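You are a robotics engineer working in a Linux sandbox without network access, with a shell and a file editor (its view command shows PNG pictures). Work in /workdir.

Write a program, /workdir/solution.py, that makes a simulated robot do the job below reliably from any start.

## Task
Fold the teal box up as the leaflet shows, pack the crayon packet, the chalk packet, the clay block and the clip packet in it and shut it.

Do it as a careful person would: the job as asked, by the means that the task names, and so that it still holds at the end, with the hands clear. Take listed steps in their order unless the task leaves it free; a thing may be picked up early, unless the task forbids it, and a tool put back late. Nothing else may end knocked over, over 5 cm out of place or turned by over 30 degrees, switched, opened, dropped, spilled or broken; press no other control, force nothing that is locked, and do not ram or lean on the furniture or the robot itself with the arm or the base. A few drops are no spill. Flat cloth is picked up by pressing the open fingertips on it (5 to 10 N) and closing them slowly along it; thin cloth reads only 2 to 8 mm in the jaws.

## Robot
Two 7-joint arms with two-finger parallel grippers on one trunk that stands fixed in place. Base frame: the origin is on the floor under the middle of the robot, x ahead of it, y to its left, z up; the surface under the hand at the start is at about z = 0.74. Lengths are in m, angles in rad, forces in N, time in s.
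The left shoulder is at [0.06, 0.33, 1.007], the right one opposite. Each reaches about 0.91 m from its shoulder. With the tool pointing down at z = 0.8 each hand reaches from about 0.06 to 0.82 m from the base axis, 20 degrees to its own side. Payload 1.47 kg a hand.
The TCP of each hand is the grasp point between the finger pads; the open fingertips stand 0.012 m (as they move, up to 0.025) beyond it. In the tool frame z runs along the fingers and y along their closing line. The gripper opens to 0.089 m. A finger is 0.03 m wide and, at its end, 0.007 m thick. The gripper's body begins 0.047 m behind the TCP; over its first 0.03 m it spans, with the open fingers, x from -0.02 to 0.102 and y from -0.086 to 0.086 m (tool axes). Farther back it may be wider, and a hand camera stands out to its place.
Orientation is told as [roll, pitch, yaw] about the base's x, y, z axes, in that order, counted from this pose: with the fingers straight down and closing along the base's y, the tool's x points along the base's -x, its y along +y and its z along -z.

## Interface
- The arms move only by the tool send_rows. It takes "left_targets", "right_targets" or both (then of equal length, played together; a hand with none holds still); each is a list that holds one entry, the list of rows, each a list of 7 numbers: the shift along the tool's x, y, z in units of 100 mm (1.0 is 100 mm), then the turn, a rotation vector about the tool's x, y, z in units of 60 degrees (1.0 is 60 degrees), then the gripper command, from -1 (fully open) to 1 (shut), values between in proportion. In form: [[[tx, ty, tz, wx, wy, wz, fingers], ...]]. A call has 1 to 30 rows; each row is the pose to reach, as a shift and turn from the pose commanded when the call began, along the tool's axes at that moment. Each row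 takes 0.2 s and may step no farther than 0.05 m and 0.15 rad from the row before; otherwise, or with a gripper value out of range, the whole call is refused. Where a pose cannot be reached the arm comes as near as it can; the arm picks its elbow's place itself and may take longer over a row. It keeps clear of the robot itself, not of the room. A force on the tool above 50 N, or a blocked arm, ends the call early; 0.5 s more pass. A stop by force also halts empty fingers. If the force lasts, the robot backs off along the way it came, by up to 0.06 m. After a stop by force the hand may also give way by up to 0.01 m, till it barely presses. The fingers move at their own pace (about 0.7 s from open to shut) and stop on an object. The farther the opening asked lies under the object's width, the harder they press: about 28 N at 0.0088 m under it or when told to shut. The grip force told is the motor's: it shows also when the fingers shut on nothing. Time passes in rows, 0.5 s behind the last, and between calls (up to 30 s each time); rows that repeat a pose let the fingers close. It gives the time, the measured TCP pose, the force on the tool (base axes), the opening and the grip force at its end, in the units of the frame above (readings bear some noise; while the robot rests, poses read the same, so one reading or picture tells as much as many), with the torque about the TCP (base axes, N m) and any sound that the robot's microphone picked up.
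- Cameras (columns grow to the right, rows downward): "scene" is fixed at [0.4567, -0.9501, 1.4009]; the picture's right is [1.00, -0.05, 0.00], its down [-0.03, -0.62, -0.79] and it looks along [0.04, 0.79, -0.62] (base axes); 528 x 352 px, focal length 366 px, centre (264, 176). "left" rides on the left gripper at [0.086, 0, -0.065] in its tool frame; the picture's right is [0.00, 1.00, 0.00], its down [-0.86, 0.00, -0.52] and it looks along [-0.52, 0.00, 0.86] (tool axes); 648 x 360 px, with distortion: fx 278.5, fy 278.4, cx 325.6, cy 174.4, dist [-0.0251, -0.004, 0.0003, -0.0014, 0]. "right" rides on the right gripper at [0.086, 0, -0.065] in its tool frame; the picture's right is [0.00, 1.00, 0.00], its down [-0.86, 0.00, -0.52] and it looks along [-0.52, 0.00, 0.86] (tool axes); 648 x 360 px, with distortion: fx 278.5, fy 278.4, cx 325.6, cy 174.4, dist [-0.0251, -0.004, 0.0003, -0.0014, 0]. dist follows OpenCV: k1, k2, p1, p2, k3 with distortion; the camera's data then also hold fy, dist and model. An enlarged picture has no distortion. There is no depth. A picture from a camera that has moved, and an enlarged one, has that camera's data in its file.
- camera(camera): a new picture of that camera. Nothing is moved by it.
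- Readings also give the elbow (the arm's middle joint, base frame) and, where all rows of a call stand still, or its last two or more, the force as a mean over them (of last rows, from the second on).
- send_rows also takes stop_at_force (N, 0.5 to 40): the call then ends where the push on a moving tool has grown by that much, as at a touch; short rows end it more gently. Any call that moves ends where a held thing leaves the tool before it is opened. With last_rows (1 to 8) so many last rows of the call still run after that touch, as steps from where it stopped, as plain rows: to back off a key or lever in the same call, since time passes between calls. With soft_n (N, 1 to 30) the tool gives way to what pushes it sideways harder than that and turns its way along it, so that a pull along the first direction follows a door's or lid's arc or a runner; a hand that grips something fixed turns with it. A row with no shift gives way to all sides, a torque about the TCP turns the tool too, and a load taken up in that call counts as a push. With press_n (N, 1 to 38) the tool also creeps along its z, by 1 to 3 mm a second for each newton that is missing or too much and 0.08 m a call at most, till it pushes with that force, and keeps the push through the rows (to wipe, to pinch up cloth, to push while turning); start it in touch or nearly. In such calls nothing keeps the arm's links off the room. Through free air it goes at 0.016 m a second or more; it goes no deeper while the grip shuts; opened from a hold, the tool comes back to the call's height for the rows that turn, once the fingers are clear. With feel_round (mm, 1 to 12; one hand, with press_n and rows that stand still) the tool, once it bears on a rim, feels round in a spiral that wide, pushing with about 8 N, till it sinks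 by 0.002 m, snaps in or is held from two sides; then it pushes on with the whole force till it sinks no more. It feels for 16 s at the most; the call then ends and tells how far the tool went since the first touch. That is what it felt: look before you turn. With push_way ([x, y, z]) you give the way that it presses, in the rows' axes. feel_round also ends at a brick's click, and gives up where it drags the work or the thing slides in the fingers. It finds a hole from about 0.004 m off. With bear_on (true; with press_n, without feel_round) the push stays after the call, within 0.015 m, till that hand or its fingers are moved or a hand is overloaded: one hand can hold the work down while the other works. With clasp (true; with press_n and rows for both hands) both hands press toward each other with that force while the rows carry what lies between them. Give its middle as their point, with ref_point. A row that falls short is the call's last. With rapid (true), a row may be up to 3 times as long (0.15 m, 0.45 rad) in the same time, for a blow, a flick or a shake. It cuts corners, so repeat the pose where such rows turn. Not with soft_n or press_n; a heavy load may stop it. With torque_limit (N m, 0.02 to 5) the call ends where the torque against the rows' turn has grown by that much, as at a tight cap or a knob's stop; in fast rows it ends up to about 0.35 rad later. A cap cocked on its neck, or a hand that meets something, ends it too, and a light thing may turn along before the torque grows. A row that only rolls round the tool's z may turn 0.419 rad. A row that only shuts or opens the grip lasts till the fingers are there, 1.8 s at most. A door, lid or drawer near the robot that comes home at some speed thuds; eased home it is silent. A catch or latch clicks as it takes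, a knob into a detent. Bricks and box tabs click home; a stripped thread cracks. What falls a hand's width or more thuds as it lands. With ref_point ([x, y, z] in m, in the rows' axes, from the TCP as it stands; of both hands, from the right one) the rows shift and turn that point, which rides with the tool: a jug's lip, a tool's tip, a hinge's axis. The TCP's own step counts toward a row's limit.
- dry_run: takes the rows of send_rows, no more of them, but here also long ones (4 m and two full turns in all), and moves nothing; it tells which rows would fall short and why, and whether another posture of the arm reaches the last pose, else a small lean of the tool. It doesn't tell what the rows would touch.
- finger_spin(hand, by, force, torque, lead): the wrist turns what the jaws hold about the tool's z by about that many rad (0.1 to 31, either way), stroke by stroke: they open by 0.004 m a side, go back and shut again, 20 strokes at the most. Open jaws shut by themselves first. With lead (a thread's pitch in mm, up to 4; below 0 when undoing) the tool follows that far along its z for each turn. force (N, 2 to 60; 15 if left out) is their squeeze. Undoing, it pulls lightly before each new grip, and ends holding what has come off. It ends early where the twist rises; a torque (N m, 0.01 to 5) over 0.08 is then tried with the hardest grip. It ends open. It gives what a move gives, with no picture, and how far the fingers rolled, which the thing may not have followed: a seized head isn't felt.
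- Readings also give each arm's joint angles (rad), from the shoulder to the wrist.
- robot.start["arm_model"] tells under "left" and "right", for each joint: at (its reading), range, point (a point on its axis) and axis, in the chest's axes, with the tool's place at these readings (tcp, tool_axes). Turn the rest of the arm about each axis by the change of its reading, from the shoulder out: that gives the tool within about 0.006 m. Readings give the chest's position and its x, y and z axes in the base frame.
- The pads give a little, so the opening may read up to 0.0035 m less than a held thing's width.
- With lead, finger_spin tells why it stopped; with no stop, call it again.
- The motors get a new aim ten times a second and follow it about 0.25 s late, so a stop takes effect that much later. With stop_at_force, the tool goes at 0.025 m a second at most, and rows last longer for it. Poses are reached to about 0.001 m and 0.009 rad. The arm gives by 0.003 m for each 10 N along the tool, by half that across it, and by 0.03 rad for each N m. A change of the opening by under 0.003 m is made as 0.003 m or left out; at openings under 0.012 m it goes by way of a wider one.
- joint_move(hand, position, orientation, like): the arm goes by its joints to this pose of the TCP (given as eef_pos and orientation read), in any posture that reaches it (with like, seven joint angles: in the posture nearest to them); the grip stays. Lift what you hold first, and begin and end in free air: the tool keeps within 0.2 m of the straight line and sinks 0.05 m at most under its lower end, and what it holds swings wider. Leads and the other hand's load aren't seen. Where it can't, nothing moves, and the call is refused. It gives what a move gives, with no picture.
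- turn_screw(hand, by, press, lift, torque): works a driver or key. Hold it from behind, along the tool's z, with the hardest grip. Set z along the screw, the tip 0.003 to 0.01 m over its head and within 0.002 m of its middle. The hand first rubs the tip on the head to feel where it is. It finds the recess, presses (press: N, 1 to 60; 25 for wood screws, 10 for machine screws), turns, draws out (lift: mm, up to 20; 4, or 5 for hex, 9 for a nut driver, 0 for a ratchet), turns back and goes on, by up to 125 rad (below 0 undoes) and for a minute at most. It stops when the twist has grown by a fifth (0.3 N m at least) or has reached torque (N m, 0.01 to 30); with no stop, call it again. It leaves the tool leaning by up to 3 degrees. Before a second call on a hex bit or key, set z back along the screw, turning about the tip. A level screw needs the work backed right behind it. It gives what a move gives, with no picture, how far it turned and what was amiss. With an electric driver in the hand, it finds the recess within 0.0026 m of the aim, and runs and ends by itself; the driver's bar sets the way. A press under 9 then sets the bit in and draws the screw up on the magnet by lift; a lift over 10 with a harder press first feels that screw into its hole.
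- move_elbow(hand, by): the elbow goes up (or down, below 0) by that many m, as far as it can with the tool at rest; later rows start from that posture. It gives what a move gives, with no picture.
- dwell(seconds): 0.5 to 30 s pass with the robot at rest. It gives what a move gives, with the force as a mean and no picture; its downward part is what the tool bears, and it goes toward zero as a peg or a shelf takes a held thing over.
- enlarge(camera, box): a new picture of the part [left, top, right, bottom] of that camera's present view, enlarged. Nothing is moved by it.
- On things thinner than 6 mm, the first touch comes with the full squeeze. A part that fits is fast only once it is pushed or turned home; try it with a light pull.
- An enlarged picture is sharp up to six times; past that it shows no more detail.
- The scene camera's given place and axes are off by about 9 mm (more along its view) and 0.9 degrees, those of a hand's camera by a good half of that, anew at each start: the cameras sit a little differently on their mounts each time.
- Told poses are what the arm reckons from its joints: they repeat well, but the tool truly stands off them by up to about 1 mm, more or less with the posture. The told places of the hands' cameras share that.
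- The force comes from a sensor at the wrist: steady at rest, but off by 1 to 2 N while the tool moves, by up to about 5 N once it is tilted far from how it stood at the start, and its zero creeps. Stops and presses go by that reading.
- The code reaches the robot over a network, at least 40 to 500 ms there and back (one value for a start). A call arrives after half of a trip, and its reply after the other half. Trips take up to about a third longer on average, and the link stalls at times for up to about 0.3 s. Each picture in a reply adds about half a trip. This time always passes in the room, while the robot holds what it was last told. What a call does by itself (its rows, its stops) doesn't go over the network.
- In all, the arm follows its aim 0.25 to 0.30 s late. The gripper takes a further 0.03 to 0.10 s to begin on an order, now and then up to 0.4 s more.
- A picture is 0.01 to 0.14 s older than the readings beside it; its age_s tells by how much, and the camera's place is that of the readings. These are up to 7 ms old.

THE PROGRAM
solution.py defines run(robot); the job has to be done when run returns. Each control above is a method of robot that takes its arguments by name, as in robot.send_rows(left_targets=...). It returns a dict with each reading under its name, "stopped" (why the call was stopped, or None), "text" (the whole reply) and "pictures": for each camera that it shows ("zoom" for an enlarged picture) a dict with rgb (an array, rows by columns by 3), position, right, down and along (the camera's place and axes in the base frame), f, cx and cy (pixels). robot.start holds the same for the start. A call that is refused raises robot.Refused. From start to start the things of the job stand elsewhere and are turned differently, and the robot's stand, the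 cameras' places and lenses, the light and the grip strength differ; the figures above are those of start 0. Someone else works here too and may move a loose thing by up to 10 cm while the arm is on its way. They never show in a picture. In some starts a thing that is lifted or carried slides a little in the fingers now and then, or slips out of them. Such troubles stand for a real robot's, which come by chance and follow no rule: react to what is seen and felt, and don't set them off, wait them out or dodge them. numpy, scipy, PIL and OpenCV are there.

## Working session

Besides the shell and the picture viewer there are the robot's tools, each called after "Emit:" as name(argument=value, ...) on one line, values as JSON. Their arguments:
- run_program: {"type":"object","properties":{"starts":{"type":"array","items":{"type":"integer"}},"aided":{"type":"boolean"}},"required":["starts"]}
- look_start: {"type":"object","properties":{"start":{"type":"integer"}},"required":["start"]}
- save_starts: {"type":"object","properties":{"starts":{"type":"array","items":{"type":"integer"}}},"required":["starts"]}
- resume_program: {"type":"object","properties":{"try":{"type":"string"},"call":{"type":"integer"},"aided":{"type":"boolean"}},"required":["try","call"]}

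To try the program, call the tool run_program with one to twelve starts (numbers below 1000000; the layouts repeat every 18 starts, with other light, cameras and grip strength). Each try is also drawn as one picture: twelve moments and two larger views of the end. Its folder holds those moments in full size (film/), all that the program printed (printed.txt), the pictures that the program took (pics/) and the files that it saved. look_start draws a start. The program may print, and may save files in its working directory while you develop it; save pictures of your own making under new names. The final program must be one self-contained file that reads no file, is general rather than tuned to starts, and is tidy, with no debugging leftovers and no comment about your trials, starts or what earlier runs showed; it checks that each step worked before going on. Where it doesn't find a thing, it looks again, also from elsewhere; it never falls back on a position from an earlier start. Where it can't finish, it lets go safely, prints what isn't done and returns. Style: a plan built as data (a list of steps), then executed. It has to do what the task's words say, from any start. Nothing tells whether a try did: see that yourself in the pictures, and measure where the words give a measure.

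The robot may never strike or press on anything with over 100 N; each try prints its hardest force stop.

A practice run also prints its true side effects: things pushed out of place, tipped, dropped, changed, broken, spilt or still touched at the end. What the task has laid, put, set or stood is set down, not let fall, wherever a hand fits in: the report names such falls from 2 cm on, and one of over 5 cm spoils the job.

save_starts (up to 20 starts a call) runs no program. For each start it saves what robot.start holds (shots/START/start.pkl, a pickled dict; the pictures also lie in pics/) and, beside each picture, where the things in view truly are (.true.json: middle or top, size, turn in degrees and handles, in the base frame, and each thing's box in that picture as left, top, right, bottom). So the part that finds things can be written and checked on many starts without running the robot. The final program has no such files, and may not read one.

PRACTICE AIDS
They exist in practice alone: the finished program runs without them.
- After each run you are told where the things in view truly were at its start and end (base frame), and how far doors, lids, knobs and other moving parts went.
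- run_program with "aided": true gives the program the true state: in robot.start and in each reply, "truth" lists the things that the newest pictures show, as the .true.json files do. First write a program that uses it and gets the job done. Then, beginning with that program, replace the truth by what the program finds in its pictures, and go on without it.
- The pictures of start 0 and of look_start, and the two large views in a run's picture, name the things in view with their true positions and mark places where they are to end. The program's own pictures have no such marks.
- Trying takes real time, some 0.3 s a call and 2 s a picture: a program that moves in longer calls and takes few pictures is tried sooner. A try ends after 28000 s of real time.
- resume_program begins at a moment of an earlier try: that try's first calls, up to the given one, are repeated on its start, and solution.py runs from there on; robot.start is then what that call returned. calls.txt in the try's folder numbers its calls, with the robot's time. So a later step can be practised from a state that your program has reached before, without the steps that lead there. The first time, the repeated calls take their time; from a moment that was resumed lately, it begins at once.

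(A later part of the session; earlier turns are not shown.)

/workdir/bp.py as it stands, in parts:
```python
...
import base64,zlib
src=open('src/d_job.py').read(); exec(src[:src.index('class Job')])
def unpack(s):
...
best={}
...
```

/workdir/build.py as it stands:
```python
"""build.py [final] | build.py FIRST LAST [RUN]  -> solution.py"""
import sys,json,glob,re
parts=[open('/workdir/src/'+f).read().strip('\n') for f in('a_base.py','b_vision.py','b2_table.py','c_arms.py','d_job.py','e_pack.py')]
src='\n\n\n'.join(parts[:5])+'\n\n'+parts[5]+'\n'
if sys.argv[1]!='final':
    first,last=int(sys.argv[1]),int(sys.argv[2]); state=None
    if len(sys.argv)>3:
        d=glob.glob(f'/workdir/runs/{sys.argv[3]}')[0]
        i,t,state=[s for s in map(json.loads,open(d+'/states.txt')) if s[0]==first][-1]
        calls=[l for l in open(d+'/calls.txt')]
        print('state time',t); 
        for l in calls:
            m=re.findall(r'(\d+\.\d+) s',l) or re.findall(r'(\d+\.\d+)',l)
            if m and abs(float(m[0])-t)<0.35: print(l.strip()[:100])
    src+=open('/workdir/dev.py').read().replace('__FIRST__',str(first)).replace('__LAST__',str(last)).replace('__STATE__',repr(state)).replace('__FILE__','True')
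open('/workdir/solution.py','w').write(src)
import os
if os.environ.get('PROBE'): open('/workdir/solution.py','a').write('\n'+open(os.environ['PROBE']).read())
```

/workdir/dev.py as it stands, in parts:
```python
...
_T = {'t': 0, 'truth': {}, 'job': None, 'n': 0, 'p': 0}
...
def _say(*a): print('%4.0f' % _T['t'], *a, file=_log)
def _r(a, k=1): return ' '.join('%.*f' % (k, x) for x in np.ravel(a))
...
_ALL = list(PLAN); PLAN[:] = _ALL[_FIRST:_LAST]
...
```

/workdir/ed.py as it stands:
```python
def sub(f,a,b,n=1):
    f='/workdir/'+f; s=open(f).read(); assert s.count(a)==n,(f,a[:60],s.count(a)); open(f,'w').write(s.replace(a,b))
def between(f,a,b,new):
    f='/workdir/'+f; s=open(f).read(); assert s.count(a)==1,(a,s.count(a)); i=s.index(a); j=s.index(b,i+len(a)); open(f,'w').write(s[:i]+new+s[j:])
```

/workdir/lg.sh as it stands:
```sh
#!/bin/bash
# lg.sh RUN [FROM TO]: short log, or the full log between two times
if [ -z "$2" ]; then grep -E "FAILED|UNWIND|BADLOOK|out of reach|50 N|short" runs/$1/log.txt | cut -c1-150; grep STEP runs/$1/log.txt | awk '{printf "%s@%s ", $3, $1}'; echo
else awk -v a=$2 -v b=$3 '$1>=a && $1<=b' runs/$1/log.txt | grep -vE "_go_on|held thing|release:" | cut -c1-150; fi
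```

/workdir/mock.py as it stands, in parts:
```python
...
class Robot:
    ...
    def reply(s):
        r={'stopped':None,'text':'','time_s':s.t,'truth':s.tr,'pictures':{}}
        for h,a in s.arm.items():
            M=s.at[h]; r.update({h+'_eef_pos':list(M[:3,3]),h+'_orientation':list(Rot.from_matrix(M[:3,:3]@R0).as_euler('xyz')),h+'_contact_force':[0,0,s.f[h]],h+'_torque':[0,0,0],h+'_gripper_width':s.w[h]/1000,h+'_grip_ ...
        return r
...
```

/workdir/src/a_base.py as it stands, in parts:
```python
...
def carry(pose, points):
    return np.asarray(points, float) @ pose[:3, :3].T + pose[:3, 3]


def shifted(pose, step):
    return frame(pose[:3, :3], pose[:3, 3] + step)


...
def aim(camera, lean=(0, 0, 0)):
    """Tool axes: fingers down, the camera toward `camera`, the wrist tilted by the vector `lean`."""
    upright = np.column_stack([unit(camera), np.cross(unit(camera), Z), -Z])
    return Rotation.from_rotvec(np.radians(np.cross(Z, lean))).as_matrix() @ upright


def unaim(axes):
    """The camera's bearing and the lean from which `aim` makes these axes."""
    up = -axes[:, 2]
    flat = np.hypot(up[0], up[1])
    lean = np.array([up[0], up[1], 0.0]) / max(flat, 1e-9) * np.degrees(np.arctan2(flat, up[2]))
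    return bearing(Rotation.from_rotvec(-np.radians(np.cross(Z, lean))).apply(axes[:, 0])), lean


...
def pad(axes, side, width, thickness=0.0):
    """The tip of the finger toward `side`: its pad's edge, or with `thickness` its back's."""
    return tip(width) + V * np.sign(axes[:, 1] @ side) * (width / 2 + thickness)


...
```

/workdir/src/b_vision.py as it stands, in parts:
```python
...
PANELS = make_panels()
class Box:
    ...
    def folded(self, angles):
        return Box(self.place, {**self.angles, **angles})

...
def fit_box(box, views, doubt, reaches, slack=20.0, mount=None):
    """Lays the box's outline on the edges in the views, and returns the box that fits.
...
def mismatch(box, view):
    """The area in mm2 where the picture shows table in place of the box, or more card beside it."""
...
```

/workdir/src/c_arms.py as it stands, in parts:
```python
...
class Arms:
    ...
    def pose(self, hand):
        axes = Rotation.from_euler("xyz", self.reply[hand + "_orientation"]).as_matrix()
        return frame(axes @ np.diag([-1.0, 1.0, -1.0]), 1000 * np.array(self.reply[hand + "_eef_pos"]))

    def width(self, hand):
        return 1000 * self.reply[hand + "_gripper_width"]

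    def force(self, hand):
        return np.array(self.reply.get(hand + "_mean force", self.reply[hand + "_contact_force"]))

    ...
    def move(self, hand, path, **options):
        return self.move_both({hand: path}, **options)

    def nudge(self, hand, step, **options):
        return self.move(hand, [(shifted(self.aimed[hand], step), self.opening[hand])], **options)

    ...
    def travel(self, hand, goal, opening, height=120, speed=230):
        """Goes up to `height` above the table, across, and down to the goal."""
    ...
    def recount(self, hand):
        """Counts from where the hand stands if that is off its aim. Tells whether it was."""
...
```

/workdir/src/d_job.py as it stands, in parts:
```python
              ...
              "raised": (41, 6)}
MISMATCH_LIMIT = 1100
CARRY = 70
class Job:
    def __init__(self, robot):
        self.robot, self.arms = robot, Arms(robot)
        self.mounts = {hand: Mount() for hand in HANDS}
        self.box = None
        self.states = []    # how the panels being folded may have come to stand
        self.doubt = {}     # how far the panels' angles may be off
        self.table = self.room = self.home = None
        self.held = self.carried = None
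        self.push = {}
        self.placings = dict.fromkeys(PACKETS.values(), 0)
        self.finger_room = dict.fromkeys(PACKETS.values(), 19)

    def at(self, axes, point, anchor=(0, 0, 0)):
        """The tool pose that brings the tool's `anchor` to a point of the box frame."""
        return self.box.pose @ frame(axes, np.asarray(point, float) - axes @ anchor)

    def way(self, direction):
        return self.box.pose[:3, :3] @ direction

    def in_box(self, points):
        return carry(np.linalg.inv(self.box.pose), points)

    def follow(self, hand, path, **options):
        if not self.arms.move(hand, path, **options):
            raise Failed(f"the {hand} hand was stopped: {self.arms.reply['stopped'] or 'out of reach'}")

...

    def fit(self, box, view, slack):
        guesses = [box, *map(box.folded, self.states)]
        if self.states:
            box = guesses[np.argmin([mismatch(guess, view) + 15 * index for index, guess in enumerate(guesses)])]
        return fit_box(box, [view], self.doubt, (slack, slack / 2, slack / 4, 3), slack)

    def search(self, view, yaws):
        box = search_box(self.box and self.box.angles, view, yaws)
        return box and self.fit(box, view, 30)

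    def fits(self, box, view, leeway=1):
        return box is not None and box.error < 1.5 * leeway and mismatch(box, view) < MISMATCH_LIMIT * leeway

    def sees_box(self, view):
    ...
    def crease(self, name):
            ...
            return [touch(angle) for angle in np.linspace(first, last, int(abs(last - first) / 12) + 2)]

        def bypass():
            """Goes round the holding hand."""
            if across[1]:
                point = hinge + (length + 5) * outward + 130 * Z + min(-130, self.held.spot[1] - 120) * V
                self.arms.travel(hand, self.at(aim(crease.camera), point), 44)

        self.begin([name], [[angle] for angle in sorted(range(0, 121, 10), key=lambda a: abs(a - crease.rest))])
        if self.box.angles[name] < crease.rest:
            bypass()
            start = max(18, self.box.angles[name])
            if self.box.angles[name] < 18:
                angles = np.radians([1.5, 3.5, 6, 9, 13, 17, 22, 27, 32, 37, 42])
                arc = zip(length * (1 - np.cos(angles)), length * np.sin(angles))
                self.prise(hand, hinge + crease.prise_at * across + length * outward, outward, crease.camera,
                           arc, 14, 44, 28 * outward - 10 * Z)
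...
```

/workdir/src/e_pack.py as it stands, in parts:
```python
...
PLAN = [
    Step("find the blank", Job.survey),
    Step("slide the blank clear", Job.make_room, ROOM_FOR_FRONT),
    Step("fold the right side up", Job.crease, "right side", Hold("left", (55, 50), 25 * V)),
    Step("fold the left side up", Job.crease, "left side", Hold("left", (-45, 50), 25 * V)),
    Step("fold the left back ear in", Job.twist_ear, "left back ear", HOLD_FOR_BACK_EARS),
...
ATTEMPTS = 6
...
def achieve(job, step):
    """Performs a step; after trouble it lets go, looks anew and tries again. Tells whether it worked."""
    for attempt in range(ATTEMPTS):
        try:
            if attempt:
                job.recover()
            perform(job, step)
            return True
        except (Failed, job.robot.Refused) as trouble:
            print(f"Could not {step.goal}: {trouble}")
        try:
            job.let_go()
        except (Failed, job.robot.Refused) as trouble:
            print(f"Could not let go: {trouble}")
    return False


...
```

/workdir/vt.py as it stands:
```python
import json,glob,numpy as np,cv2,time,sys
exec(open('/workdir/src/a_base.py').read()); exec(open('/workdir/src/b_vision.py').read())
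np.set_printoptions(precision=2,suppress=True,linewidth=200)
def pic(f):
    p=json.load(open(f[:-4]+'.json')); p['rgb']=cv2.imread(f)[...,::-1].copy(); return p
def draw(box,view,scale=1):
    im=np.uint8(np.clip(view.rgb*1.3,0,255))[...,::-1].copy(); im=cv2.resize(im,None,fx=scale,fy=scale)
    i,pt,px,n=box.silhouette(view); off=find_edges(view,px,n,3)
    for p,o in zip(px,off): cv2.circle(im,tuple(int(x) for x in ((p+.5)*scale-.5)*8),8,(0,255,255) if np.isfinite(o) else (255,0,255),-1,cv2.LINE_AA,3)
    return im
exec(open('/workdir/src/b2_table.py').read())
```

```bash
cd /workdir && ./lg.sh 069_start47 620 680 | grep -E "LOOK|STEP|crease"; ./lg.sh 069_start62 719 820 | grep -E "LOOK|STEP|crease"; python3 lk.py 069_start47:48 069_start47:49 069_start62:60 069_start62:37; grep -hE "LOOK.* (rw|lw|rs|ls| f)[0-9]+/" runs/06[69]*/log.txt | grep -oE " (rw|lw|rs|ls|f)[0-9]+/[0-9]+" | sort | uniq -c | awk '{printf "%s ", $2}'
```

```text
 620  LOOK #45 429.9 -174.3 4.1 | -0.1 0.7 0.1 | e0.60 n131 m0 
 620 STEP 13 fold the right wing #275
 626  LOOK #46 430.2 -175.8 4.0 | 0.2 -0.8 0.0 | e0.69 n138 m0 
 634  LOOK #47 430.4 -175.7 4.0 | 0.4 -0.7 0.0 | e0.73 n134 m0 
 649    crease:1065 r -131.9 -262.8 7.2 w29.4 F 1 1 -0   
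 653    crease:1071 r -54.4 -262.1 12.3 w30.4 F -3 2 5   rw162
 662    crease:1073 r -92.1 -262.4 77.1 w29.4 F 1 0 -1   rw96
 666  LOOK #48 434.7 -172.4 5.0 | 0.7 -1.4 -0.0 | e0.84 n108 m746 rw120/96
 666 STEP 14 fold the flap #295
 676  BADLOOK #49 432.7 -172.8 4.8 | 0.7 -0.8 -0.2 | e0.75 n111 m1139 rw120/96
 676  BADLOOK #49 432.7 -172.8 4.8 | 0.7 -0.8 -0.2 | e0.76 n111 m1139 rw120/96
 719  LOOK #53 380.5 -168.3 11.9 | 0.5 0.7 -0.1 | e0.60 n155 m0 
 719 STEP 13 fold the right wing #331
 724  LOOK #54 380.7 -169.3 12.0 | 0.7 -0.3 0.0 | e0.70 n138 m0 
 732  LOOK #55 381.1 -169.5 12.0 | 1.1 0.5 -0.0 | e0.75 n134 m0 
 747    crease:1065 r -131.7 -262.0 6.7 w29.6 F 0 1 -0   
 750    crease:1071 r -52.9 -262.5 13.7 w30.0 F -1 2 5   rw160
 760    crease:1073 r -92.2 -261.8 77.5 w29.6 F -0 1 -1   rw94
 763  LOOK #56 385.4 -166.4 12.4 | 0.4 0.6 0.4 | e0.84 n104 m869 rw110/94
 763 STEP 14 fold the flap #351
 774  LOOK #57 383.3 -166.9 12.2 | 0.3 0.1 0.2 | e0.77 n112 m831 rw110/94
 781  LOOK #58 383.2 -167.2 12.2 | 0.2 -0.2 0.2 | e0.79 n109 m870 rw110/94
 796    crease:1065 r 0.6 -336.2 9.8 w30.4 F 0 0 -0   
 798    crease:1071 r 1.2 -276.7 35.7 w30.8 F -1 -2 3 off4  f109
 806    crease:1073 r 1.3 -315.3 68.0 w30.4 F 0 0 -0   f62
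 810  LOOK #59 382.7 -164.6 12.2 | -0.3 1.4 0.2 | e1.27 n56 m932 rw110/94
 810 STEP 15 fold the back wall up #371
 819  BADLOOK #60 383.1 -164.9 12.1 | 0.1 1.1 0.1 | e0.86 n124 m1218 rw110/94
 819  BADLOOK #60 383.2 -165.0 12.1 | 0.2 1.0 0.1 | e0.87 n121 m1228 rw110/94
069_start47:48 [ 434.75 -172.3     4.98] 0.8251610309365393 134 0.0
069_start47:49 [ 432.74 -172.76    4.76] 0.7373574895287673 143 0.0
069_start62:60 [ 383.05 -164.84   12.11] 0.7393903069233576 146 0.0
069_start62:37 [ 389.14 -153.69    3.43] 0.5984391509285057 163 607.8592020833948
f65/62 ls11/12 ls13/12 ls85/85 ls88/89 ls89/89 ls89/90 lw92/92 lw92/93 lw93/93 lw93/94 lw94/94 lw94/95 lw95/95 rs1/1 rs103/78 rs3/3 rs78/78 rs87/87 rs87/89 rs88/86 rs88/87 rs88/88 rs88/89 rs89/89 rs89/90 rs90/89 rs90/90 rs91/90 rs91/91 rs92/90 rs92/92 rs93/90 rs94/90 rs94/94 rs95/95 rw110/89 rw110/90 rw110/91 rw110/94 rw120/96 rw88/89 rw88/90 rw89/90 rw92/92 rw92/93 rw93/93 rw94/94 
```

View /workdir/v/m.png

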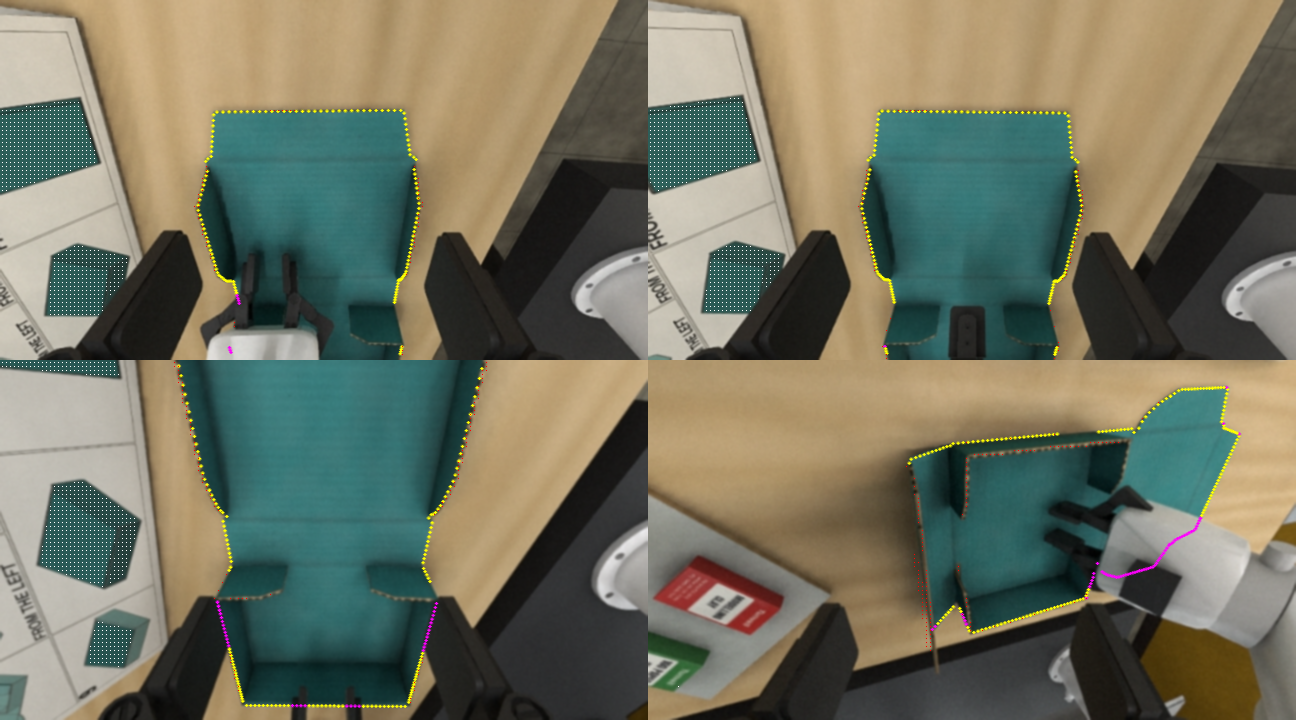

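```bash
cd /workdir && grep -h "BADLOOK" runs/0[5-6]*/log.txt | grep -v "rw1[12]0" | awk '{$1="";$2="";$3="";$4="";$5="";$6="";print}' | cut -c1-110 | sort -u | head -70; echo; grep -h " LOOK" runs/0[5-6]*/log.txt | grep -v "rw1[12]0" | grep -oE " m[0-9]+" | tr -d ' m' | sort -n | awk '{a[NR]=$1} END{print NR,a[int(NR*.5)],a[int(NR*.9)],a[int(NR*.97)],a[int(NR*.99)],a[NR]}'
```

```text
      | -0.1 -0.6 0.4 | e6.21 n41 m0
      | -0.1 0.1 0.4 | e6.53 n41 m0
      | -0.2 -0.2 0.3 | e8.22 n40 m0
      | -0.2 -0.7 0.3 | e7.57 n40 m0
      | -0.3 0.0 0.2 | e0.49 n138 m1587 fw50/50 wt59/36 iw42/38
      | -0.5 -0.2 0.4 | e7.63 n40 m0
      | -0.5 -0.5 0.4 | e7.62 n40 m0 bw49/49 l45/45
      | -0.5 0.1 0.4 | e6.53 n41 m0
      | -0.7 -1.1 0.1 | e0.92 n73 m1414 lw110/88
      | -0.9 -1.9 -0.4 | e1.61 n72 m673 fw22/26 wt-19/17 iw-18/9
      | -1.0 -3.4 -0.0 | e0.82 n142 m4594
      | -1.2 -2.5 0.3 | e0.69 n87 m5200 bw74/66 l80/55
      | -1.5 -32.2 -36.6 | e7.20 n7 m15210 bw89/49 l92/45
      | -10.3 -5.1 -3.1 | e1.32 n65 m7336 rs103/78 rfe-18/0 rbe-12/0
      | -20.7 0.1 41.6 | e4.31 n39 m5452 bw44/49 l48/45
      | -3.0 -99.8 1.4 | e11.65 n20 m13463 bw89/49 l74/45
      | -4.0 30.4 -77.9 | e6.58 n12 m23581 f59/90 bw54/86 l45/78
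      | -6.1 -6.7 0.2 | e0.63 n272 m2757
      | -7.2 -0.7 5.6 | e1.82 n56 m1426 rs94/89 bw46/36 l-6/-0
      | -79.8 -223.9 -33.8 | e15.29 n19 m0 bw83/66 l79/55
      | -8.2 -6.0 2.6 | e0.94 n123 m9067 rs94/87 fw90/48 wt85/45 iw94/47
      | 0.0 -0.8 0.4 | e0.60 n168 m1210 fw37/42 wt32/37
      | 0.0 -4.1 -0.6 | e3.20 n43 m0
      | 0.0 -4.3 -0.6 | e3.23 n43 m0
      | 0.0 0.3 0.1 | e1.51 n76 m0 rs91/89 bw35/36
      | 0.1 -0.2 -0.5 | e0.55 n91 m3027 rs103/82 rfe-19/-0 rbe-28/-0
      | 0.1 -0.7 0.4 | e0.60 n168 m1183 fw38/42 wt32/37
      | 0.5 0.8 -0.3 | e0.43 n202 m933 rfe-20/-9 lfe-20/-5
      | 0.5 0.8 -0.3 | e0.43 n203 m933 rfe-20/-9 lfe-20/-5
      | 0.6 -3.2 -0.6 | e4.16 n42 m0 l45/46
      | 0.6 -3.4 -0.6 | e4.31 n42 m0 l45/46
      | 0.8 -2.2 -0.6 | e4.07 n42 m0 bw51/49 l46/46
      | 0.8 -2.2 -0.6 | e4.17 n42 m0 bw51/49 l46/46
      | 0.8 -3.2 -0.6 | e4.01 n43 m0 l45/46
      | 0.8 -4.0 -0.3 | e0.78 n121 m5530 fw96/37 wt85/47 iw94/6
      | 0.9 -3.0 -0.6 | e3.89 n43 m0 l45/46
      | 1.0 -3.5 -0.2 | e0.70 n121 m1753 fw93/36 wt85/60 iw94/9
      | 1.0 -4.5 -0.4 | e0.79 n121 m4071 fw96/37 wt85/50 iw94/8
      | 1.3 -3.6 -0.4 | e0.67 n137 m1855 fw35/37 wt24/47 iw3/6
      | 1.5 -4.1 -0.5 | e0.68 n135 m2574 fw35/37 wt24/50 iw3/8
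      | 1.7 -31.6 0.3 | e6.85 n38 m6155 bw83/49 l69/45
      | 11.1 165.9 0.2 | e3.61 n67 m34170 f59/90 bw33/86 l4/78
      | 2.6 -3.4 -0.0 | e0.68 n128 m6236 fw41/48 wt24/45 iw3/47
      | 2.6 -4.1 -0.6 | e0.66 n135 m2472 rs88/90 fw36/35 wt25/58 iw4/9
      | 2.7 -3.3 -0.5 | e0.65 n140 m1148 fw38/37 wt29/45 iw7/23
      | 25.8 -14.6 -0.6 | e8.06 n27 m14161 bw86/49 l81/46
      | 3.1 -4.6 -0.2 | e0.69 n134 m6335 fw35/38 wt24/44 iw3/21
      | 3.7 -20.4 6.6 | e18.24 n9 m15080 bw83/49 l75/45
      | 42.5 -23.8 0.6 | e11.41 n33 m22972 bw81/49 l77/45

1703 0 0 409 825 3169
```

```bash
cd /workdir && ./lg.sh 069_start47 346 472 | grep -E "raise_front|roll_front|LOOK|STEP|FAIL|>>"; ./lg.sh 069_start62 42 140 | grep -E "LOOK|prise|>>|hold"
```

```text
 346  LOOK #26 448.0 -289.9 -4.4 | 1.0 1.1 -0.4 | e0.47 n180 m0 
 346 STEP 8 fold the front wall up #142
 357  LOOK #27 448.0 -291.4 -4.0 | 1.0 -0.4 -0.0 | e0.29 n226 m0 
 364  LOOK #28 448.2 -291.4 -4.0 | 1.2 -0.4 -0.0 | e0.29 n212 m0 
 382    raise_front:1132 l 0.4 132.6 46.5 w36.8 F -0 3 1   fw12 wt45 iw14
 385    raise_front:1133 l 0.7 145.0 33.0 w3.2 F 2 -4 -0   fw9 wt47 iw18
 389    raise_front:1136 l -0.2 89.2 81.2 w3.2 F -2 3 -5   fw83 wt10 iw-2
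 392     >> left hand out of reach, approached as far as the arm can: row 7 (row 7: the arm is stretched; short by 0.004 m and 0.035 rad)
 392    raise_front:1137 l 0.0 113.6 65.5 w3.2 F 0 -5 -3  STOP fw49 wt44 iw17
 394    raise_front:1139 l 0.5 125.6 60.3 w30.1 F 0 0 -0   fw46 wt26 iw6
 396    raise_front:1140 l 0.1 118.0 104.8 w30.1 F 0 -0 -0   fw42
 398  LOOK #29 450.3 -295.6 -4.3 | 1.3 -1.6 0.7 | e0.54 n148 m881 fw40/42 wt32/24
 398 STEP 9 roll the inner wall down #165
 406    roll_front:1158 l 1.4 98.8 60.1 w52.8 F 1 1 0   fw87 wt28
 410    roll_front:1159 l 1.6 73.2 17.3 w38.7 F -1 2 15 off11  fw90 wt98 ls90 iw60 lfe90 rfe90
 412    roll_front:1164 l 1.7 73.3 17.3 w38.7 F -1 1 15 off12  
 413    roll_front:1164 l 2.0 73.6 17.4 w38.4 F 2 -6 12 off13  
 415    roll_front:1164 l 1.8 74.3 17.7 w37.8 F 2 -7 10 off12  iw62
 416    roll_front:1164 l 1.7 80.2 23.1 w20.5 F 0 -3 14 off13  
 418    roll_front:1164 l 1.7 80.3 23.1 w20.5 F 3 -6 9 off10  wt95 iw65
 419    roll_front:1164 l 1.5 80.6 23.1 w19.8 F 5 -10 2 off9  
 420    roll_front:1167 l -0.3 81.5 14.3 w30.4 F -0 -2 2   iw62
 423    roll_front:1168 l 0.8 82.9 79.7 w30.1 F 0 -0 -0   fw51 wt56 ls88 iw37 lfe88 rfe88
 425  LOOK #30 449.4 -295.3 -4.0 | 0.4 -2.3 0.0 | e0.61 n196 m0 rs89/90 fw51/51 wt57/56 iw37/37
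 425 FAILED 9 Failed('the inner wall sprang back')
 442  LOOK #32 449.3 -292.5 -4.3 | 1.3 0.5 -0.3 | e0.43 n240 m0 fw52/51
 451  LOOK #33 449.0 -291.8 -4.4 | 1.0 1.2 -0.4 | e0.51 n137 m0 fw55/51
 468     >> left hand out of reach, approached as far as the arm can: row 2 (row 2: the arm is stretched; short by 0.016 m and 0.0 rad)
 472  LOOK #34 442.0 -290.2 -6.7 | 1.0 0.8 0.3 | e0.52 n149 m0 fw46/40
 472 STEP 9 roll the inner wall down #202
  42  LOOK #8 392.6 -171.4 7.9 | 0.6 1.6 -0.1 | e0.34 n501 m0 
  48  LOOK #9 392.1 -171.5 7.9 | 0.1 1.5 -0.1 | e0.38 n191 m0 
  70  LOOK #10 386.9 -153.8 2.8 | -0.1 1.2 -0.2 | e0.40 n190 m0 
  91  LOOK #11 383.6 -151.4 1.3 | 0.6 1.6 0.3 | e0.40 n190 m0 
 110  LOOK #12 381.1 -149.8 0.3 | 0.1 1.2 0.3 | e0.40 n191 m0 
 116  LOOK #13 381.1 -150.2 0.3 | 0.1 0.8 0.3 | e0.40 n185 m0 
 120    hold:926 l 54.5 36.7 13.5 w30.4 F -0 0 -0   
 122    hold:933 l 55.0 36.7 9.4 w30.4 F -0 0 11 off9  
 123    hold:936 l 54.6 36.7 9.2 w29.6 F -3 3 31 off21  
 123  LOOK #14 381.2 -150.4 0.2 | 0.2 0.6 0.2 | e0.41 n154 m0 
 130    prise:1016 r -140.2 49.0 2.0 w45.6 F -5 -5 14 off3  
 132    prise:1019 r -132.0 49.5 2.6 w45.2 F -4 -1 7   
 135     >> stopped in row 11 (left hand): the force on the tool passed its limit at 50 N (the readings are from after the stop); the commanded pose i
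 139    prise:1021 r -74.7 49.3 37.4 w44.0 F -0 0 0   
```

```bash
cd /workdir && for d in runs/069_start{47,49,50,51,52,53,54,62} runs/066_start{37,39}; do echo $d; grep -E "roll_front:11(5[3-9]|6[0-4])|STEP 9" $d/log.txt | cut -c1-110 | head -14 | tail -n +3; done
```

```text
runs/069_start47
 410    roll_front:1159 l 1.6 73.2 17.3 w38.7 F -1 2 15 off11  fw90 wt98 ls90 iw60 lfe90 rfe90
 412    roll_front:1164 l 1.7 73.3 17.3 w38.7 F -1 1 15 off12  
 413    roll_front:1164 l 2.0 73.6 17.4 w38.4 F 2 -6 12 off13  
 415    roll_front:1164 l 1.8 74.3 17.7 w37.8 F 2 -7 10 off12  iw62
 416    roll_front:1164 l 1.7 80.2 23.1 w20.5 F 0 -3 14 off13  
 418    roll_front:1164 l 1.7 80.3 23.1 w20.5 F 3 -6 9 off10  wt95 iw65
 419    roll_front:1164 l 1.5 80.6 23.1 w19.8 F 5 -10 2 off9  
 472 STEP 9 roll the inner wall down #202
 490    roll_front:1158 l -0.3 99.0 61.2 w52.8 F 1 0 -1   fw56
 494    roll_front:1159 l -0.9 75.8 6.8 w31.4 F -0 -2 1   fw89 wt96 ls90 iw60 lfe90 rfe90
 495    roll_front:1164 l -0.6 76.9 5.9 w26.9 F 1 -5 -0   iw64
 496    roll_front:1164 l -0.9 79.0 6.3 w22.7 F 2 -6 -2   wt86 iw79
runs/069_start49
 380    roll_front:1159 l -1.5 74.5 6.2 w32.8 F -3 -1 -0   
 381    roll_front:1164 l -1.3 77.5 4.7 w26.8 F -3 0 -0   iw65
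 383    roll_front:1164 l -1.0 79.3 5.0 w22.9 F -2 -2 -0   wt85 iw80
 384    roll_front:1164 l -0.1 85.7 5.5 w9.2 F -4 4 0 off4  fw90 wt71 iw109
runs/069_start50
 361    roll_front:1159 l -0.2 71.8 8.6 w32.4 F 1 -2 3 off5  rs90 rfe90 fw90 wt98 iw55 ls90 lfe92
 362    roll_front:1164 l -0.1 73.5 7.5 w27.9 F -0 -0 4 off5  iw61
 363    roll_front:1164 l -0.0 76.0 7.7 w24.1 F 2 -4 2 off5  wt90 iw73 lfe90
 365    roll_front:1164 l -0.1 82.9 8.6 w9.2 F -0 3 4   wt71 iw109 ls88
runs/069_start51
 394    roll_front:1159 l 1.1 73.7 8.1 w31.2 F 0 -1 4 off3  fw90 wt98 ls90 iw56 lfe92 rs90 rfe91
 396    roll_front:1164 l 1.0 75.6 7.4 w27.5 F 1 1 5 off3  iw61 lfe90
 397    roll_front:1164 l 1.2 77.5 7.3 w24.0 F 1 -2 3 off4  wt90 iw72
 399    roll_front:1164 l 1.2 82.3 8.1 w14.3 F -0 1 5   wt71 ls88 iw103
 400    roll_front:1164 l 0.9 85.0 8.1 w9.2 F 4 -2 -4 off3  iw109
runs/069_start52
 430    roll_front:1159 l 0.7 74.7 8.9 w30.7 F -1 -1 3 off3  
 432    roll_front:1164 l 0.8 77.1 8.3 w26.4 F -1 1 4 off3  iw63
 434    roll_front:1164 l 0.9 79.4 8.5 w22.3 F 1 -3 3   wt86 iw79
 436    roll_front:1164 l 0.8 81.8 8.6 w16.8 F -1 0 4   wt75 ls88 iw96
 438    roll_front:1164 l 0.4 85.9 9.4 w9.3 F 2 -1 -4   wt71 iw110
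runs/069_start53
 377    roll_front:1159 l 2.3 74.3 9.6 w32.5 F 0 0 5 off4  rs90 rfe92 fw90 wt98 iw54 ls90 lfe92
 379    roll_front:1164 l 2.3 77.1 8.4 w27.3 F -0 2 6 off4  rfe90 iw62 lfe90
 380    roll_front:1164 l 2.3 79.0 8.6 w23.9 F 1 -2 2 off4  wt90 iw73
 381    roll_front:1164 l 2.4 81.7 8.7 w18.5 F 0 -0 3   wt77 iw92 ls88
 383    roll_front:1164 l 2.1 86.5 9.1 w9.1 F 2 0 -2 off3  wt71 iw109
runs/069_start54
 428    roll_front:1159 l 0.3 74.0 8.3 w32.8 F 1 -2 4 off3  fw90 wt98 iw56 lfe92 ls90 rs90
 429    roll_front:1164 l 0.5 75.9 7.0 w27.7 F 0 -3 4   iw62 lfe90
 430    roll_front:1164 l 0.5 78.0 7.2 w23.8 F 1 -4 2   wt88 iw76
 432    roll_front:1164 l 0.5 84.9 8.0 w9.7 F -2 2 5   wt71 iw109
runs/069_start62
 596    roll_front:1159 l 0.5 73.7 7.7 w32.0 F 0 -2 3   ls90 fw90 lfe92 wt98 iw57 rs90 rfe91
 597    roll_front:1164 l 0.3 74.8 6.7 w27.2 F 1 -3 2   lfe90 iw62
 599    roll_front:1164 l 0.5 77.4 7.4 w22.0 F 1 -5 1 off4  wt85 iw80
 601    roll_front:1164 l 0.6 83.5 7.8 w9.2 F -0 0 3   wt71 iw109
runs/066_start37
 454    roll_front:1158 l -0.8 76.9 7.6 w27.3 F -1 1 4   iw62
 455    roll_front:1158 l -0.7 78.4 7.5 w24.0 F 1 -3 1   wt90 iw73
 456    roll_front:1158 l -0.6 83.3 8.5 w14.0 F -1 1 3   wt70 iw104 ls88
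 458    roll_front:1158 l -0.1 85.2 8.6 w9.2 F -1 -1 -4   iw109
 459    roll_front:1161 l 0.0 83.2 13.9 w30.5 F 0 1 0   wt77 iw102
 461    roll_front:1162 l 0.9 83.3 80.4 w30.5 F 0 0 -0   
runs/066_start39
 367    roll_front:1158 l 1.6 75.6 8.8 w27.2 F 0 1 5 off4  iw61
 369    roll_front:1158 l 1.5 77.7 9.2 w23.5 F 2 -3 2 off5  wt91 iw72 lfe90
 371    roll_front:1158 l 1.3 80.2 9.0 w18.7 F 2 -2 1   wt78 iw91
 372    roll_front:1158 l 0.7 85.0 9.7 w9.2 F 4 -2 -3   wt71 iw109
 373    roll_front:1161 l 0.6 83.3 14.0 w29.5 F 0 1 0   wt77 iw102
 375    roll_front:1162 l 0.3 83.4 79.7 w29.5 F 0 1 -0   
```

```bash
cd /workdir && cat > /tmp/e1.py <<'EOF'
from ed import *
between('src/d_job.py', '    def fit(self, box, view, slack):', '    def search(self',
'''    def fit(self, box, view, slack):
        """Fits the box as it is expected to stand, and in the other state that suits the picture best."""
        def fitted(guess):
            return fit_box(guess, [view], self.doubt, (slack, slack / 2, slack / 4, 3), slack)

        expected = fitted(box)
        if not self.states or mismatch(expected, view) < 200:
            return expected
        guesses = [box.folded(state) for state in self.states]
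        other = fitted(guesses[np.argmin([mismatch(guess, view) + 15 * i for i, guess in enumerate(guesses)])])
        return min(expected, other, key=lambda candidate: mismatch(candidate, view))

''')
sub('src/d_job.py', 'range(0, 121, 10), key', 'range(0, 101, 10), key')
sub('src/d_job.py', 'MISMATCH_LIMIT = 1100', 'MISMATCH_LIMIT = 1300')
sub('src/d_job.py', '''        return box is not None and box.error < 1.5 * leeway and mismatch(box, view) < MISMATCH_LIMIT * leeway''',
'''        leeway *= 1 + self.setbacks / 3
        return box is not None and box.error < 1.5 * leeway and mismatch(box, view) < MISMATCH_LIMIT * leeway''')
sub('src/d_job.py', '''        self.table = self.room = self.home = None
''', '''        self.setbacks = 0   # how often the present step has failed
        self.table = self.room = self.home = None
''')
sub('src/e_pack.py', '''    for attempt in range(ATTEMPTS):
        try:
            if attempt:
''', '''    for job.setbacks in range(ATTEMPTS):
        try:
            if job.setbacks:
''')
EOF
PYTHONPATH=. python3 /tmp/e1.py; cat > /tmp/probe.py <<'EOF'
def _probe(self, name):
    hand='right'; panel=PANELS[name]; outward=panel.outward; width=44
    axes = aim(-V, 6 * outward); finger = pad(axes, outward, width)
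    def st(tag): _say('P',tag,_r(self.in_box(carry(self.arms.pose(hand),finger))),'F',_r(self.box.pose[:3,:3].T@self.arms.force(hand)),'L',_r(self.arms.force('left'),0),'w%.1f'%self.arms.width(hand),'lean',_r(unaim(self.arms.pose(hand)[:3,:3])[1]),'q',_r(np.degrees(self.arms.reply['right_joint angles']),0))
    self.arms.travel(hand, self.at(aim(-V), (-160,-130,130)), 44)
    for v,pre in ((50,0),(50,0),(50,0),(50,1.5),(50,1.5),(50,1.5),(70,0),(20,0)):
        edge=np.array([-154.3,v,0])
        self.arms.travel(hand, self.at(axes, edge + 6 * outward + 12 * Z, finger), width, height=20)
        beside = self.at(axes, edge + 6 * outward - 3 * Z, finger)
        self.follow(hand, [(beside, width)], speed=25, rest=1, stop_at_force=30); st('touch %d %.1f'%(v,pre))
        on_table = shifted(beside, (self.arms.pose(hand)[2, 3] - beside[2, 3] - 0.3) * Z)
        start = shifted(on_table, self.way(-8 * outward))
        self.follow(hand, [(on_table, width), (start, width)], speed=25); st('slid')
        self.arms.move(hand, [(shifted(start,-pre*Z),width)], rest=6, chances=0, press_n=14, push_way=list(start[:3, :3].T @ self.way(-outward))); st('pressed')
        self.arms.nudge(hand, self.way(20*outward+12*Z), speed=80, rest=1); self.arms.recount(hand)
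PLAN[:] = [PLAN[0]]; _ALL[2]=PLAN[0]=PLAN[0]._replace(action=_probe)
EOF
PROBE=/tmp/probe.py python3 build.py 2 3 069_start62
```

```text
state time 110.0
53 110.0 s send_rows
54 110.3 s camera
```

Emit:
resume_program(try="069_start62", call=53, aided=false)

```text
start 62: the program ran to its end; ended at 190 s after 48 calls; force stops 0; side effects: art box is still touched; picture: runs/070_start62/film.png
truly, at the start (base frame, m): teal box middle [0.392, -0.173, 0.741], turned -172.0 degrees; crayon packet middle [0.466, 0.224, 0.757], turned 129.0 degrees; teal box inside top [0.392, -0.174, 0.743], turned -172.0 degrees; chalk packet middle [0.41, 0.295, 0.759], turned 129.0 degrees; clay block middle [0.364, 0.143, 0.758], turned 129.0 degrees; clip packet middle [0.308, 0.213, 0.758], turned 129.0 degrees; teal box left side middle [0.519, -0.155, 0.741], turned to 0.0 degrees (shut 90.0, open 0.0); teal box front wall middle [0.376, -0.06, 0.741], turned to -0.0 degrees (shut 90.0, open 0.0); teal box left front ear middle [0.503, -0.043, 0.741], turned to -0.0 degrees (shut 90.0, open 0.0); teal box wall top middle [0.372, -0.031, 0.741], turned to -0.0 degrees (shut 90.0, open 0.0); order board middle [0.387, 0.219, 0.744], turned 129.0 degrees; teal box back wall middle [0.408, -0.285, 0.741], turned to -0.0 degrees (shut 90.0, open 0.0); teal box inner wall middle [0.368, -0.002, 0.741], turned to -0.0 degrees (shut 90.0, open 0.0); teal box left back ear middle [0.534, -0.266, 0.741], turned to 0.0 degrees (shut 90.0, open 0.0); teal box right side middle [0.265, -0.19, 0.741], turned to 0.0 degrees (shut 90.0, open 0.0); box leaflet middle [0.671, -0.289, 0.873], turned -89.0 degrees
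truly, at the end (base frame, m): teal box middle [0.382, -0.152, 0.741], turned -180.0 degrees; crayon packet middle [0.466, 0.224, 0.757], turned 129.0 degrees; teal box inside top [0.382, -0.153, 0.743], turned -180.0 degrees; chalk packet middle [0.41, 0.295, 0.759], turned 129.0 degrees; clay block middle [0.364, 0.143, 0.758], turned 129.0 degrees; clip packet middle [0.308, 0.213, 0.758], turned 129.0 degrees; teal box right side middle [0.254, -0.152, 0.742], turned to 1.3 degrees (shut 90.0, open 0.0); teal box front wall middle [0.381, -0.038, 0.742], turned to 0.1 degrees (shut 90.0, open 0.0); teal box left side middle [0.51, -0.151, 0.741], turned to 0.0 degrees (shut 90.0, open 0.0); teal box right front ear middle [0.253, -0.04, 0.742], turned to 0.0 degrees (shut 90.0, open 0.0); teal box left front ear middle [0.509, -0.038, 0.742], turned to 0.0 degrees (shut 90.0, open 0.0); teal box wall top middle [0.381, -0.008, 0.742], turned to 0.2 degrees (shut 90.0, open 0.0); teal box inner wall middle [0.381, 0.021, 0.742], turned to -0.0 degrees (shut 90.0, open 0.0); teal box right back ear middle [0.255, -0.265, 0.742], turned to 0.0 degrees (shut 90.0, open 0.0); teal box back wall middle [0.383, -0.265, 0.741], turned to 0.0 degrees (shut 90.0, open 0.0); teal box left back ear middle [0.511, -0.263, 0.742], turned to 0.0 degrees (shut 90.0, open 0.0)
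truly, parts that move: teal box left side turns from 90 (shut) to 0 (open) degrees: 0 at the start, 0 to 0 on the way, 0 at the end; teal box front wall turns from 90 (shut) to 0 (open) degrees: -0 at the start, -0.1 to 0.1 on the way, 0.1 at the end; teal box left front ear turns from 90 (shut) to 0 (open) degrees: -0 at the start, -0 to -0 on the way, 0 at the end; teal box wall top turns from 90 (shut) to 0 (open) degrees: -0 at the start, -0 to 0.2 on the way, 0.2 at the end; teal box back wall turns from 90 (shut) to 0 (open) degrees: -0 at the start, -0 to -0 on the way, 0 at the end; teal box inner wall turns from 90 (shut) to 0 (open) degrees: -0 at the start, -0 to -0 on the way, -0 at the end; teal box left back ear turns from 90 (shut) to 0 (open) degrees: 0 at the start, 0 to 0 on the way, 0 at the end; teal box right side turns from 90 (shut) to 0 (open) degrees: 0 at the start, 0 to 1.3 on the way, 1.3 at the end
The box is folded, packed and shut.
```

```bash
cd /workdir && grep -E " P |>>" runs/070_start62/log.txt | cut -c1-150
```

```text
 130 P touch 50 0.0 -162.4 48.8 -0.6 F -6.1 -5.7 16.9 L -3 2 28 w46.0 lean -5.2 0.1 0.0 q 21 -9 35 168 3 16 143
 131 P slid -154.4 49.8 0.2 F -7.5 -2.2 13.0 L -3 2 28 w46.0 lean -5.1 -0.1 0.0 q 20 -8 35 167 1 17 143
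 133 P pressed -152.7 49.9 -0.1 F -12.2 -0.2 13.6 L -2 2 28 w47.2 lean -4.6 0.1 0.0 q 19 -7 35 167 2 17 142
 137 P touch 50 0.0 -161.8 50.5 -0.4 F -4.3 -4.9 13.4 L -2 2 28 w45.6 lean -5.3 0.1 0.0 q 20 -9 36 168 3 16 144
 139 P slid -153.7 50.7 0.3 F -4.6 0.0 6.5 L -2 2 28 w45.2 lean -5.5 -0.0 0.0 q 19 -8 36 167 1 16 143
 141 P pressed -152.6 50.7 0.0 F -12.3 -2.0 13.8 L -2 2 28 w47.2 lean -4.5 0.1 0.0 q 19 -7 35 166 2 17 142
 145 P touch 50 0.0 -162.3 50.8 -0.9 F -6.8 -6.5 17.8 L -2 2 28 w46.4 lean -5.0 0.1 0.0 q 20 -8 37 168 3 17 143
 147 P slid -155.4 51.9 -0.0 F -8.6 -1.7 14.7 L -2 2 27 w46.4 lean -4.9 -0.1 0.0 q 19 -8 36 167 2 17 142
 149 P pressed -152.5 52.2 0.1 F -12.3 -1.9 18.1 L -2 2 27 w47.6 lean -4.6 0.1 0.0 q 18 -7 36 166 2 17 142
 154 P touch 50 1.5 -161.3 49.9 -0.3 F -6.1 -6.5 17.0 L -2 2 28 w46.0 lean -5.3 0.1 0.0 q 19 -9 37 168 3 17 143
 155 P slid -153.4 50.6 0.5 F -4.6 -1.1 7.8 L -2 2 28 w45.2 lean -5.6 -0.0 0.0 q 18 -8 37 167 1 16 143
 157 P pressed -151.9 50.9 0.1 F -13.4 -4.6 21.5 L -2 1 27 w48.0 lean -4.3 0.2 0.0 q 17 -7 37 166 2 17 141
 162 P touch 50 1.5 -161.4 51.4 -0.4 F -5.7 -5.4 16.2 L -2 2 28 w46.0 lean -5.3 0.1 0.0 q 19 -9 38 167 3 17 143
 163 P slid -153.4 51.4 0.5 F -5.4 -0.9 8.5 L -2 2 28 w45.6 lean -5.5 0.1 0.0 q 17 -8 38 167 2 16 143
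 165 P pressed -152.0 51.5 -0.2 F -13.0 -5.3 22.2 L -2 1 27 w47.6 lean -4.3 0.2 0.0 q 17 -7 37 166 3 17 141
 169 P touch 50 1.5 -162.1 50.7 -0.7 F -6.1 -5.3 16.6 L -2 2 28 w46.4 lean -5.2 0.1 0.0 q 18 -9 39 168 4 17 143
 171 P slid -154.9 51.8 0.1 F -7.3 -1.5 13.4 L -2 1 27 w46.0 lean -5.1 -0.0 0.0 q 17 -8 39 167 3 17 142
 173 P pressed -153.9 52.1 -0.1 F -13.8 -7.1 27.8 L -2 1 27 w47.2 lean -4.2 0.1 0.0 q 17 -7 38 166 3 17 140
 177 P touch 70 0.0 -162.8 69.9 -1.1 F -7.5 -7.0 18.4 L -2 1 27 w45.6 lean -5.1 0.2 0.0 q 15 -6 43 164 -1 17 148
 179 P slid -155.3 71.6 0.2 F -10.4 -4.4 19.4 L -2 2 27 w46.0 lean -4.8 0.1 0.0 q 14 -5 43 163 -3 17 148
 181 P pressed -153.1 71.7 -0.0 F -12.6 -4.4 22.3 L -2 1 27 w46.8 lean -4.3 0.2 0.0 q 13 -4 42 163 -3 18 147
 185 P touch 20 0.0 -161.5 20.2 0.1 F -4.1 -4.4 13.2 L -2 1 28 w44.8 lean -5.4 0.1 0.0 q 21 -14 34 172 11 16 134
 187 P slid -153.7 20.7 0.7 F -3.9 0.4 4.7 L -2 2 27 w44.4 lean -5.7 -0.0 0.0 q 19 -13 35 171 10 16 134
 189 P pressed -152.1 20.8 0.3 F -12.1 0.9 8.3 L -2 1 27 w46.4 lean -4.9 0.1 0.0 q 19 -12 34 171 10 17 133
```

```bash
cd /workdir && cat > /tmp/probe.py <<'EOF'
def _probe(self, name):
    hand='right'; panel=PANELS[name]; outward=panel.outward; width=44
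    axes = aim(-V, 6 * outward); finger = pad(axes, outward, width)
    def st(tag): _say('P',tag,_r(self.in_box(carry(self.arms.pose(hand),finger))),'F',_r(self.box.pose[:3,:3].T@self.arms.force(hand)),'w%.1f'%self.arms.width(hand),'lean',_r(unaim(self.arms.pose(hand)[:3,:3])[1][:2]),'rs',_T['truth'].get('teal box right side',{}).get('now'))
    self.arms.travel(hand, self.at(aim(-V), (-160,-130,130)), 44)
    for v,angs in ((50,[1.5]),(50,[1.5,3.5]),(50,[1.5,3.5,6]),(50,[1.5,3.5,6]),(50,[1.5,3.5,6]),(50,[1.5,3.5,6]),(50,[1.5,1.5,1.5,2.5,3.5,6]),(50,[1.5,1.5,1.5,2.5,3.5,6])):
        edge=np.array([-154.3,v,0])
        self.arms.travel(hand, self.at(axes, edge + 6 * outward + 12 * Z, finger), width, height=20)
        beside = self.at(axes, edge + 6 * outward - 3 * Z, finger)
        self.follow(hand, [(beside, width)], speed=25, rest=1, stop_at_force=30); st('touch %d'%len(angs))
        on_table = shifted(beside, (self.arms.pose(hand)[2, 3] - beside[2, 3] - 0.3) * Z)
        start = shifted(on_table, self.way(-8 * outward))
        self.follow(hand, [(on_table, width), (start, width)], speed=25); st('slid')
        a=np.radians(angs); arc=zip(52.8*(1-np.cos(a)),52.8*np.sin(a))
        path = [(shifted(start, self.way(inward * -outward + up * Z)), width) for inward, up in arc]
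        self.arms.move(hand, path, wait=7, rest=1, chances=0, press_n=14, push_way=list(start[:3, :3].T @ self.way(-outward))); st('pressed')
        self.arms.nudge(hand, self.way(20*outward+5*Z), speed=80, rest=1); self.arms.recount(hand)
PLAN[:] = [PLAN[0]]; _ALL[2]=PLAN[0]=PLAN[0]._replace(action=_probe)
EOF
PROBE=/tmp/probe.py python3 build.py 2 3 069_start62
```

```text
state time 110.0
53 110.0 s send_rows
54 110.3 s camera
```

Emit:
resume_program(try="069_start62", call=53, aided=true)

```text
start 62: the program ran to its end; ended at 197 s after 48 calls; force stops 0; side effects: art box is still touched; picture: runs/071_start62/film.png
truly, at the start (base frame, m): teal box middle [0.392, -0.173, 0.741], turned -172.0 degrees; crayon packet middle [0.466, 0.224, 0.757], turned 129.0 degrees; teal box inside top [0.392, -0.174, 0.743], turned -172.0 degrees; chalk packet middle [0.41, 0.295, 0.759], turned 129.0 degrees; clay block middle [0.364, 0.143, 0.758], turned 129.0 degrees; clip packet middle [0.308, 0.213, 0.758], turned 129.0 degrees; teal box left side middle [0.519, -0.155, 0.741], turned to 0.0 degrees (shut 90.0, open 0.0); teal box front wall middle [0.376, -0.06, 0.741], turned to -0.0 degrees (shut 90.0, open 0.0); teal box left front ear middle [0.503, -0.043, 0.741], turned to -0.0 degrees (shut 90.0, open 0.0); teal box wall top middle [0.372, -0.031, 0.741], turned to -0.0 degrees (shut 90.0, open 0.0); order board middle [0.387, 0.219, 0.744], turned 129.0 degrees; teal box back wall middle [0.408, -0.285, 0.741], turned to -0.0 degrees (shut 90.0, open 0.0); teal box inner wall middle [0.368, -0.002, 0.741], turned to -0.0 degrees (shut 90.0, open 0.0); teal box left back ear middle [0.534, -0.266, 0.741], turned to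 0.0 degrees (shut 90.0, open 0.0); teal box right side middle [0.265, -0.19, 0.741], turned to 0.0 degrees (shut 90.0, open 0.0); box leaflet middle [0.671, -0.289, 0.873], turned -89.0 degrees
truly, at the end (base frame, m): teal box middle [0.389, -0.154, 0.741], turned -178.0 degrees; crayon packet middle [0.466, 0.224, 0.757], turned 129.0 degrees; teal box inside top [0.389, -0.156, 0.743], turned -178.0 degrees; chalk packet middle [0.41, 0.295, 0.759], turned 129.0 degrees; clay block middle [0.364, 0.143, 0.758], turned 129.0 degrees; clip packet middle [0.308, 0.213, 0.758], turned 129.0 degrees; teal box right front ear middle [0.256, -0.047, 0.742], turned to 0.0 degrees (shut 90.0, open 0.0); teal box right side middle [0.261, -0.16, 0.742], turned to 0.7 degrees (shut 90.0, open 0.0); teal box front wall middle [0.384, -0.041, 0.742], turned to 0.1 degrees (shut 90.0, open 0.0); teal box left side middle [0.517, -0.149, 0.742], turned to 0.1 degrees (shut 90.0, open 0.0); teal box left front ear middle [0.512, -0.037, 0.742], turned to 0.0 degrees (shut 90.0, open 0.0); teal box wall top middle [0.383, -0.011, 0.742], turned to 0.2 degrees (shut 90.0, open 0.0); teal box inner wall middle [0.382, 0.018, 0.742], turned to -0.0 degrees (shut 90.0, open 0.0); teal box back wall middle [0.393, -0.268, 0.741], turned to 0.0 degrees (shut 90.0, open 0.0); teal box right back ear middle [0.265, -0.272, 0.742], turned to 0.1 degrees (shut 90.0, open 0.0); teal box left back ear middle [0.521, -0.262, 0.742], turned to 0.1 degrees (shut 90.0, open 0.0)
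truly, parts that move: teal box left side turns from 90 (shut) to 0 (open) degrees: 0 at the start, 0 to 0.1 on the way, 0.1 at the end; teal box front wall turns from 90 (shut) to 0 (open) degrees: -0 at the start, -0 to 0.2 on the way, 0.1 at the end; teal box left front ear turns from 90 (shut) to 0 (open) degrees: -0 at the start, -0 to -0 on the way, 0 at the end; teal box wall top turns from 90 (shut) to 0 (open) degrees: -0 at the start, -0 to 0.2 on the way, 0.2 at the end; teal box back wall turns from 90 (shut) to 0 (open) degrees: -0 at the start, -0 to -0 on the way, 0 at the end; teal box inner wall turns from 90 (shut) to 0 (open) degrees: -0 at the start, -0 to -0 on the way, -0 at the end; teal box left back ear turns from 90 (shut) to 0 (open) degrees: 0 at the start, 0 to 0.1 on the way, 0.1 at the end; teal box right side turns from 90 (shut) to 0 (open) degrees: 0 at the start, 0 to 3.6 on the way, 0.7 at the end
The box is folded, packed and shut.
```

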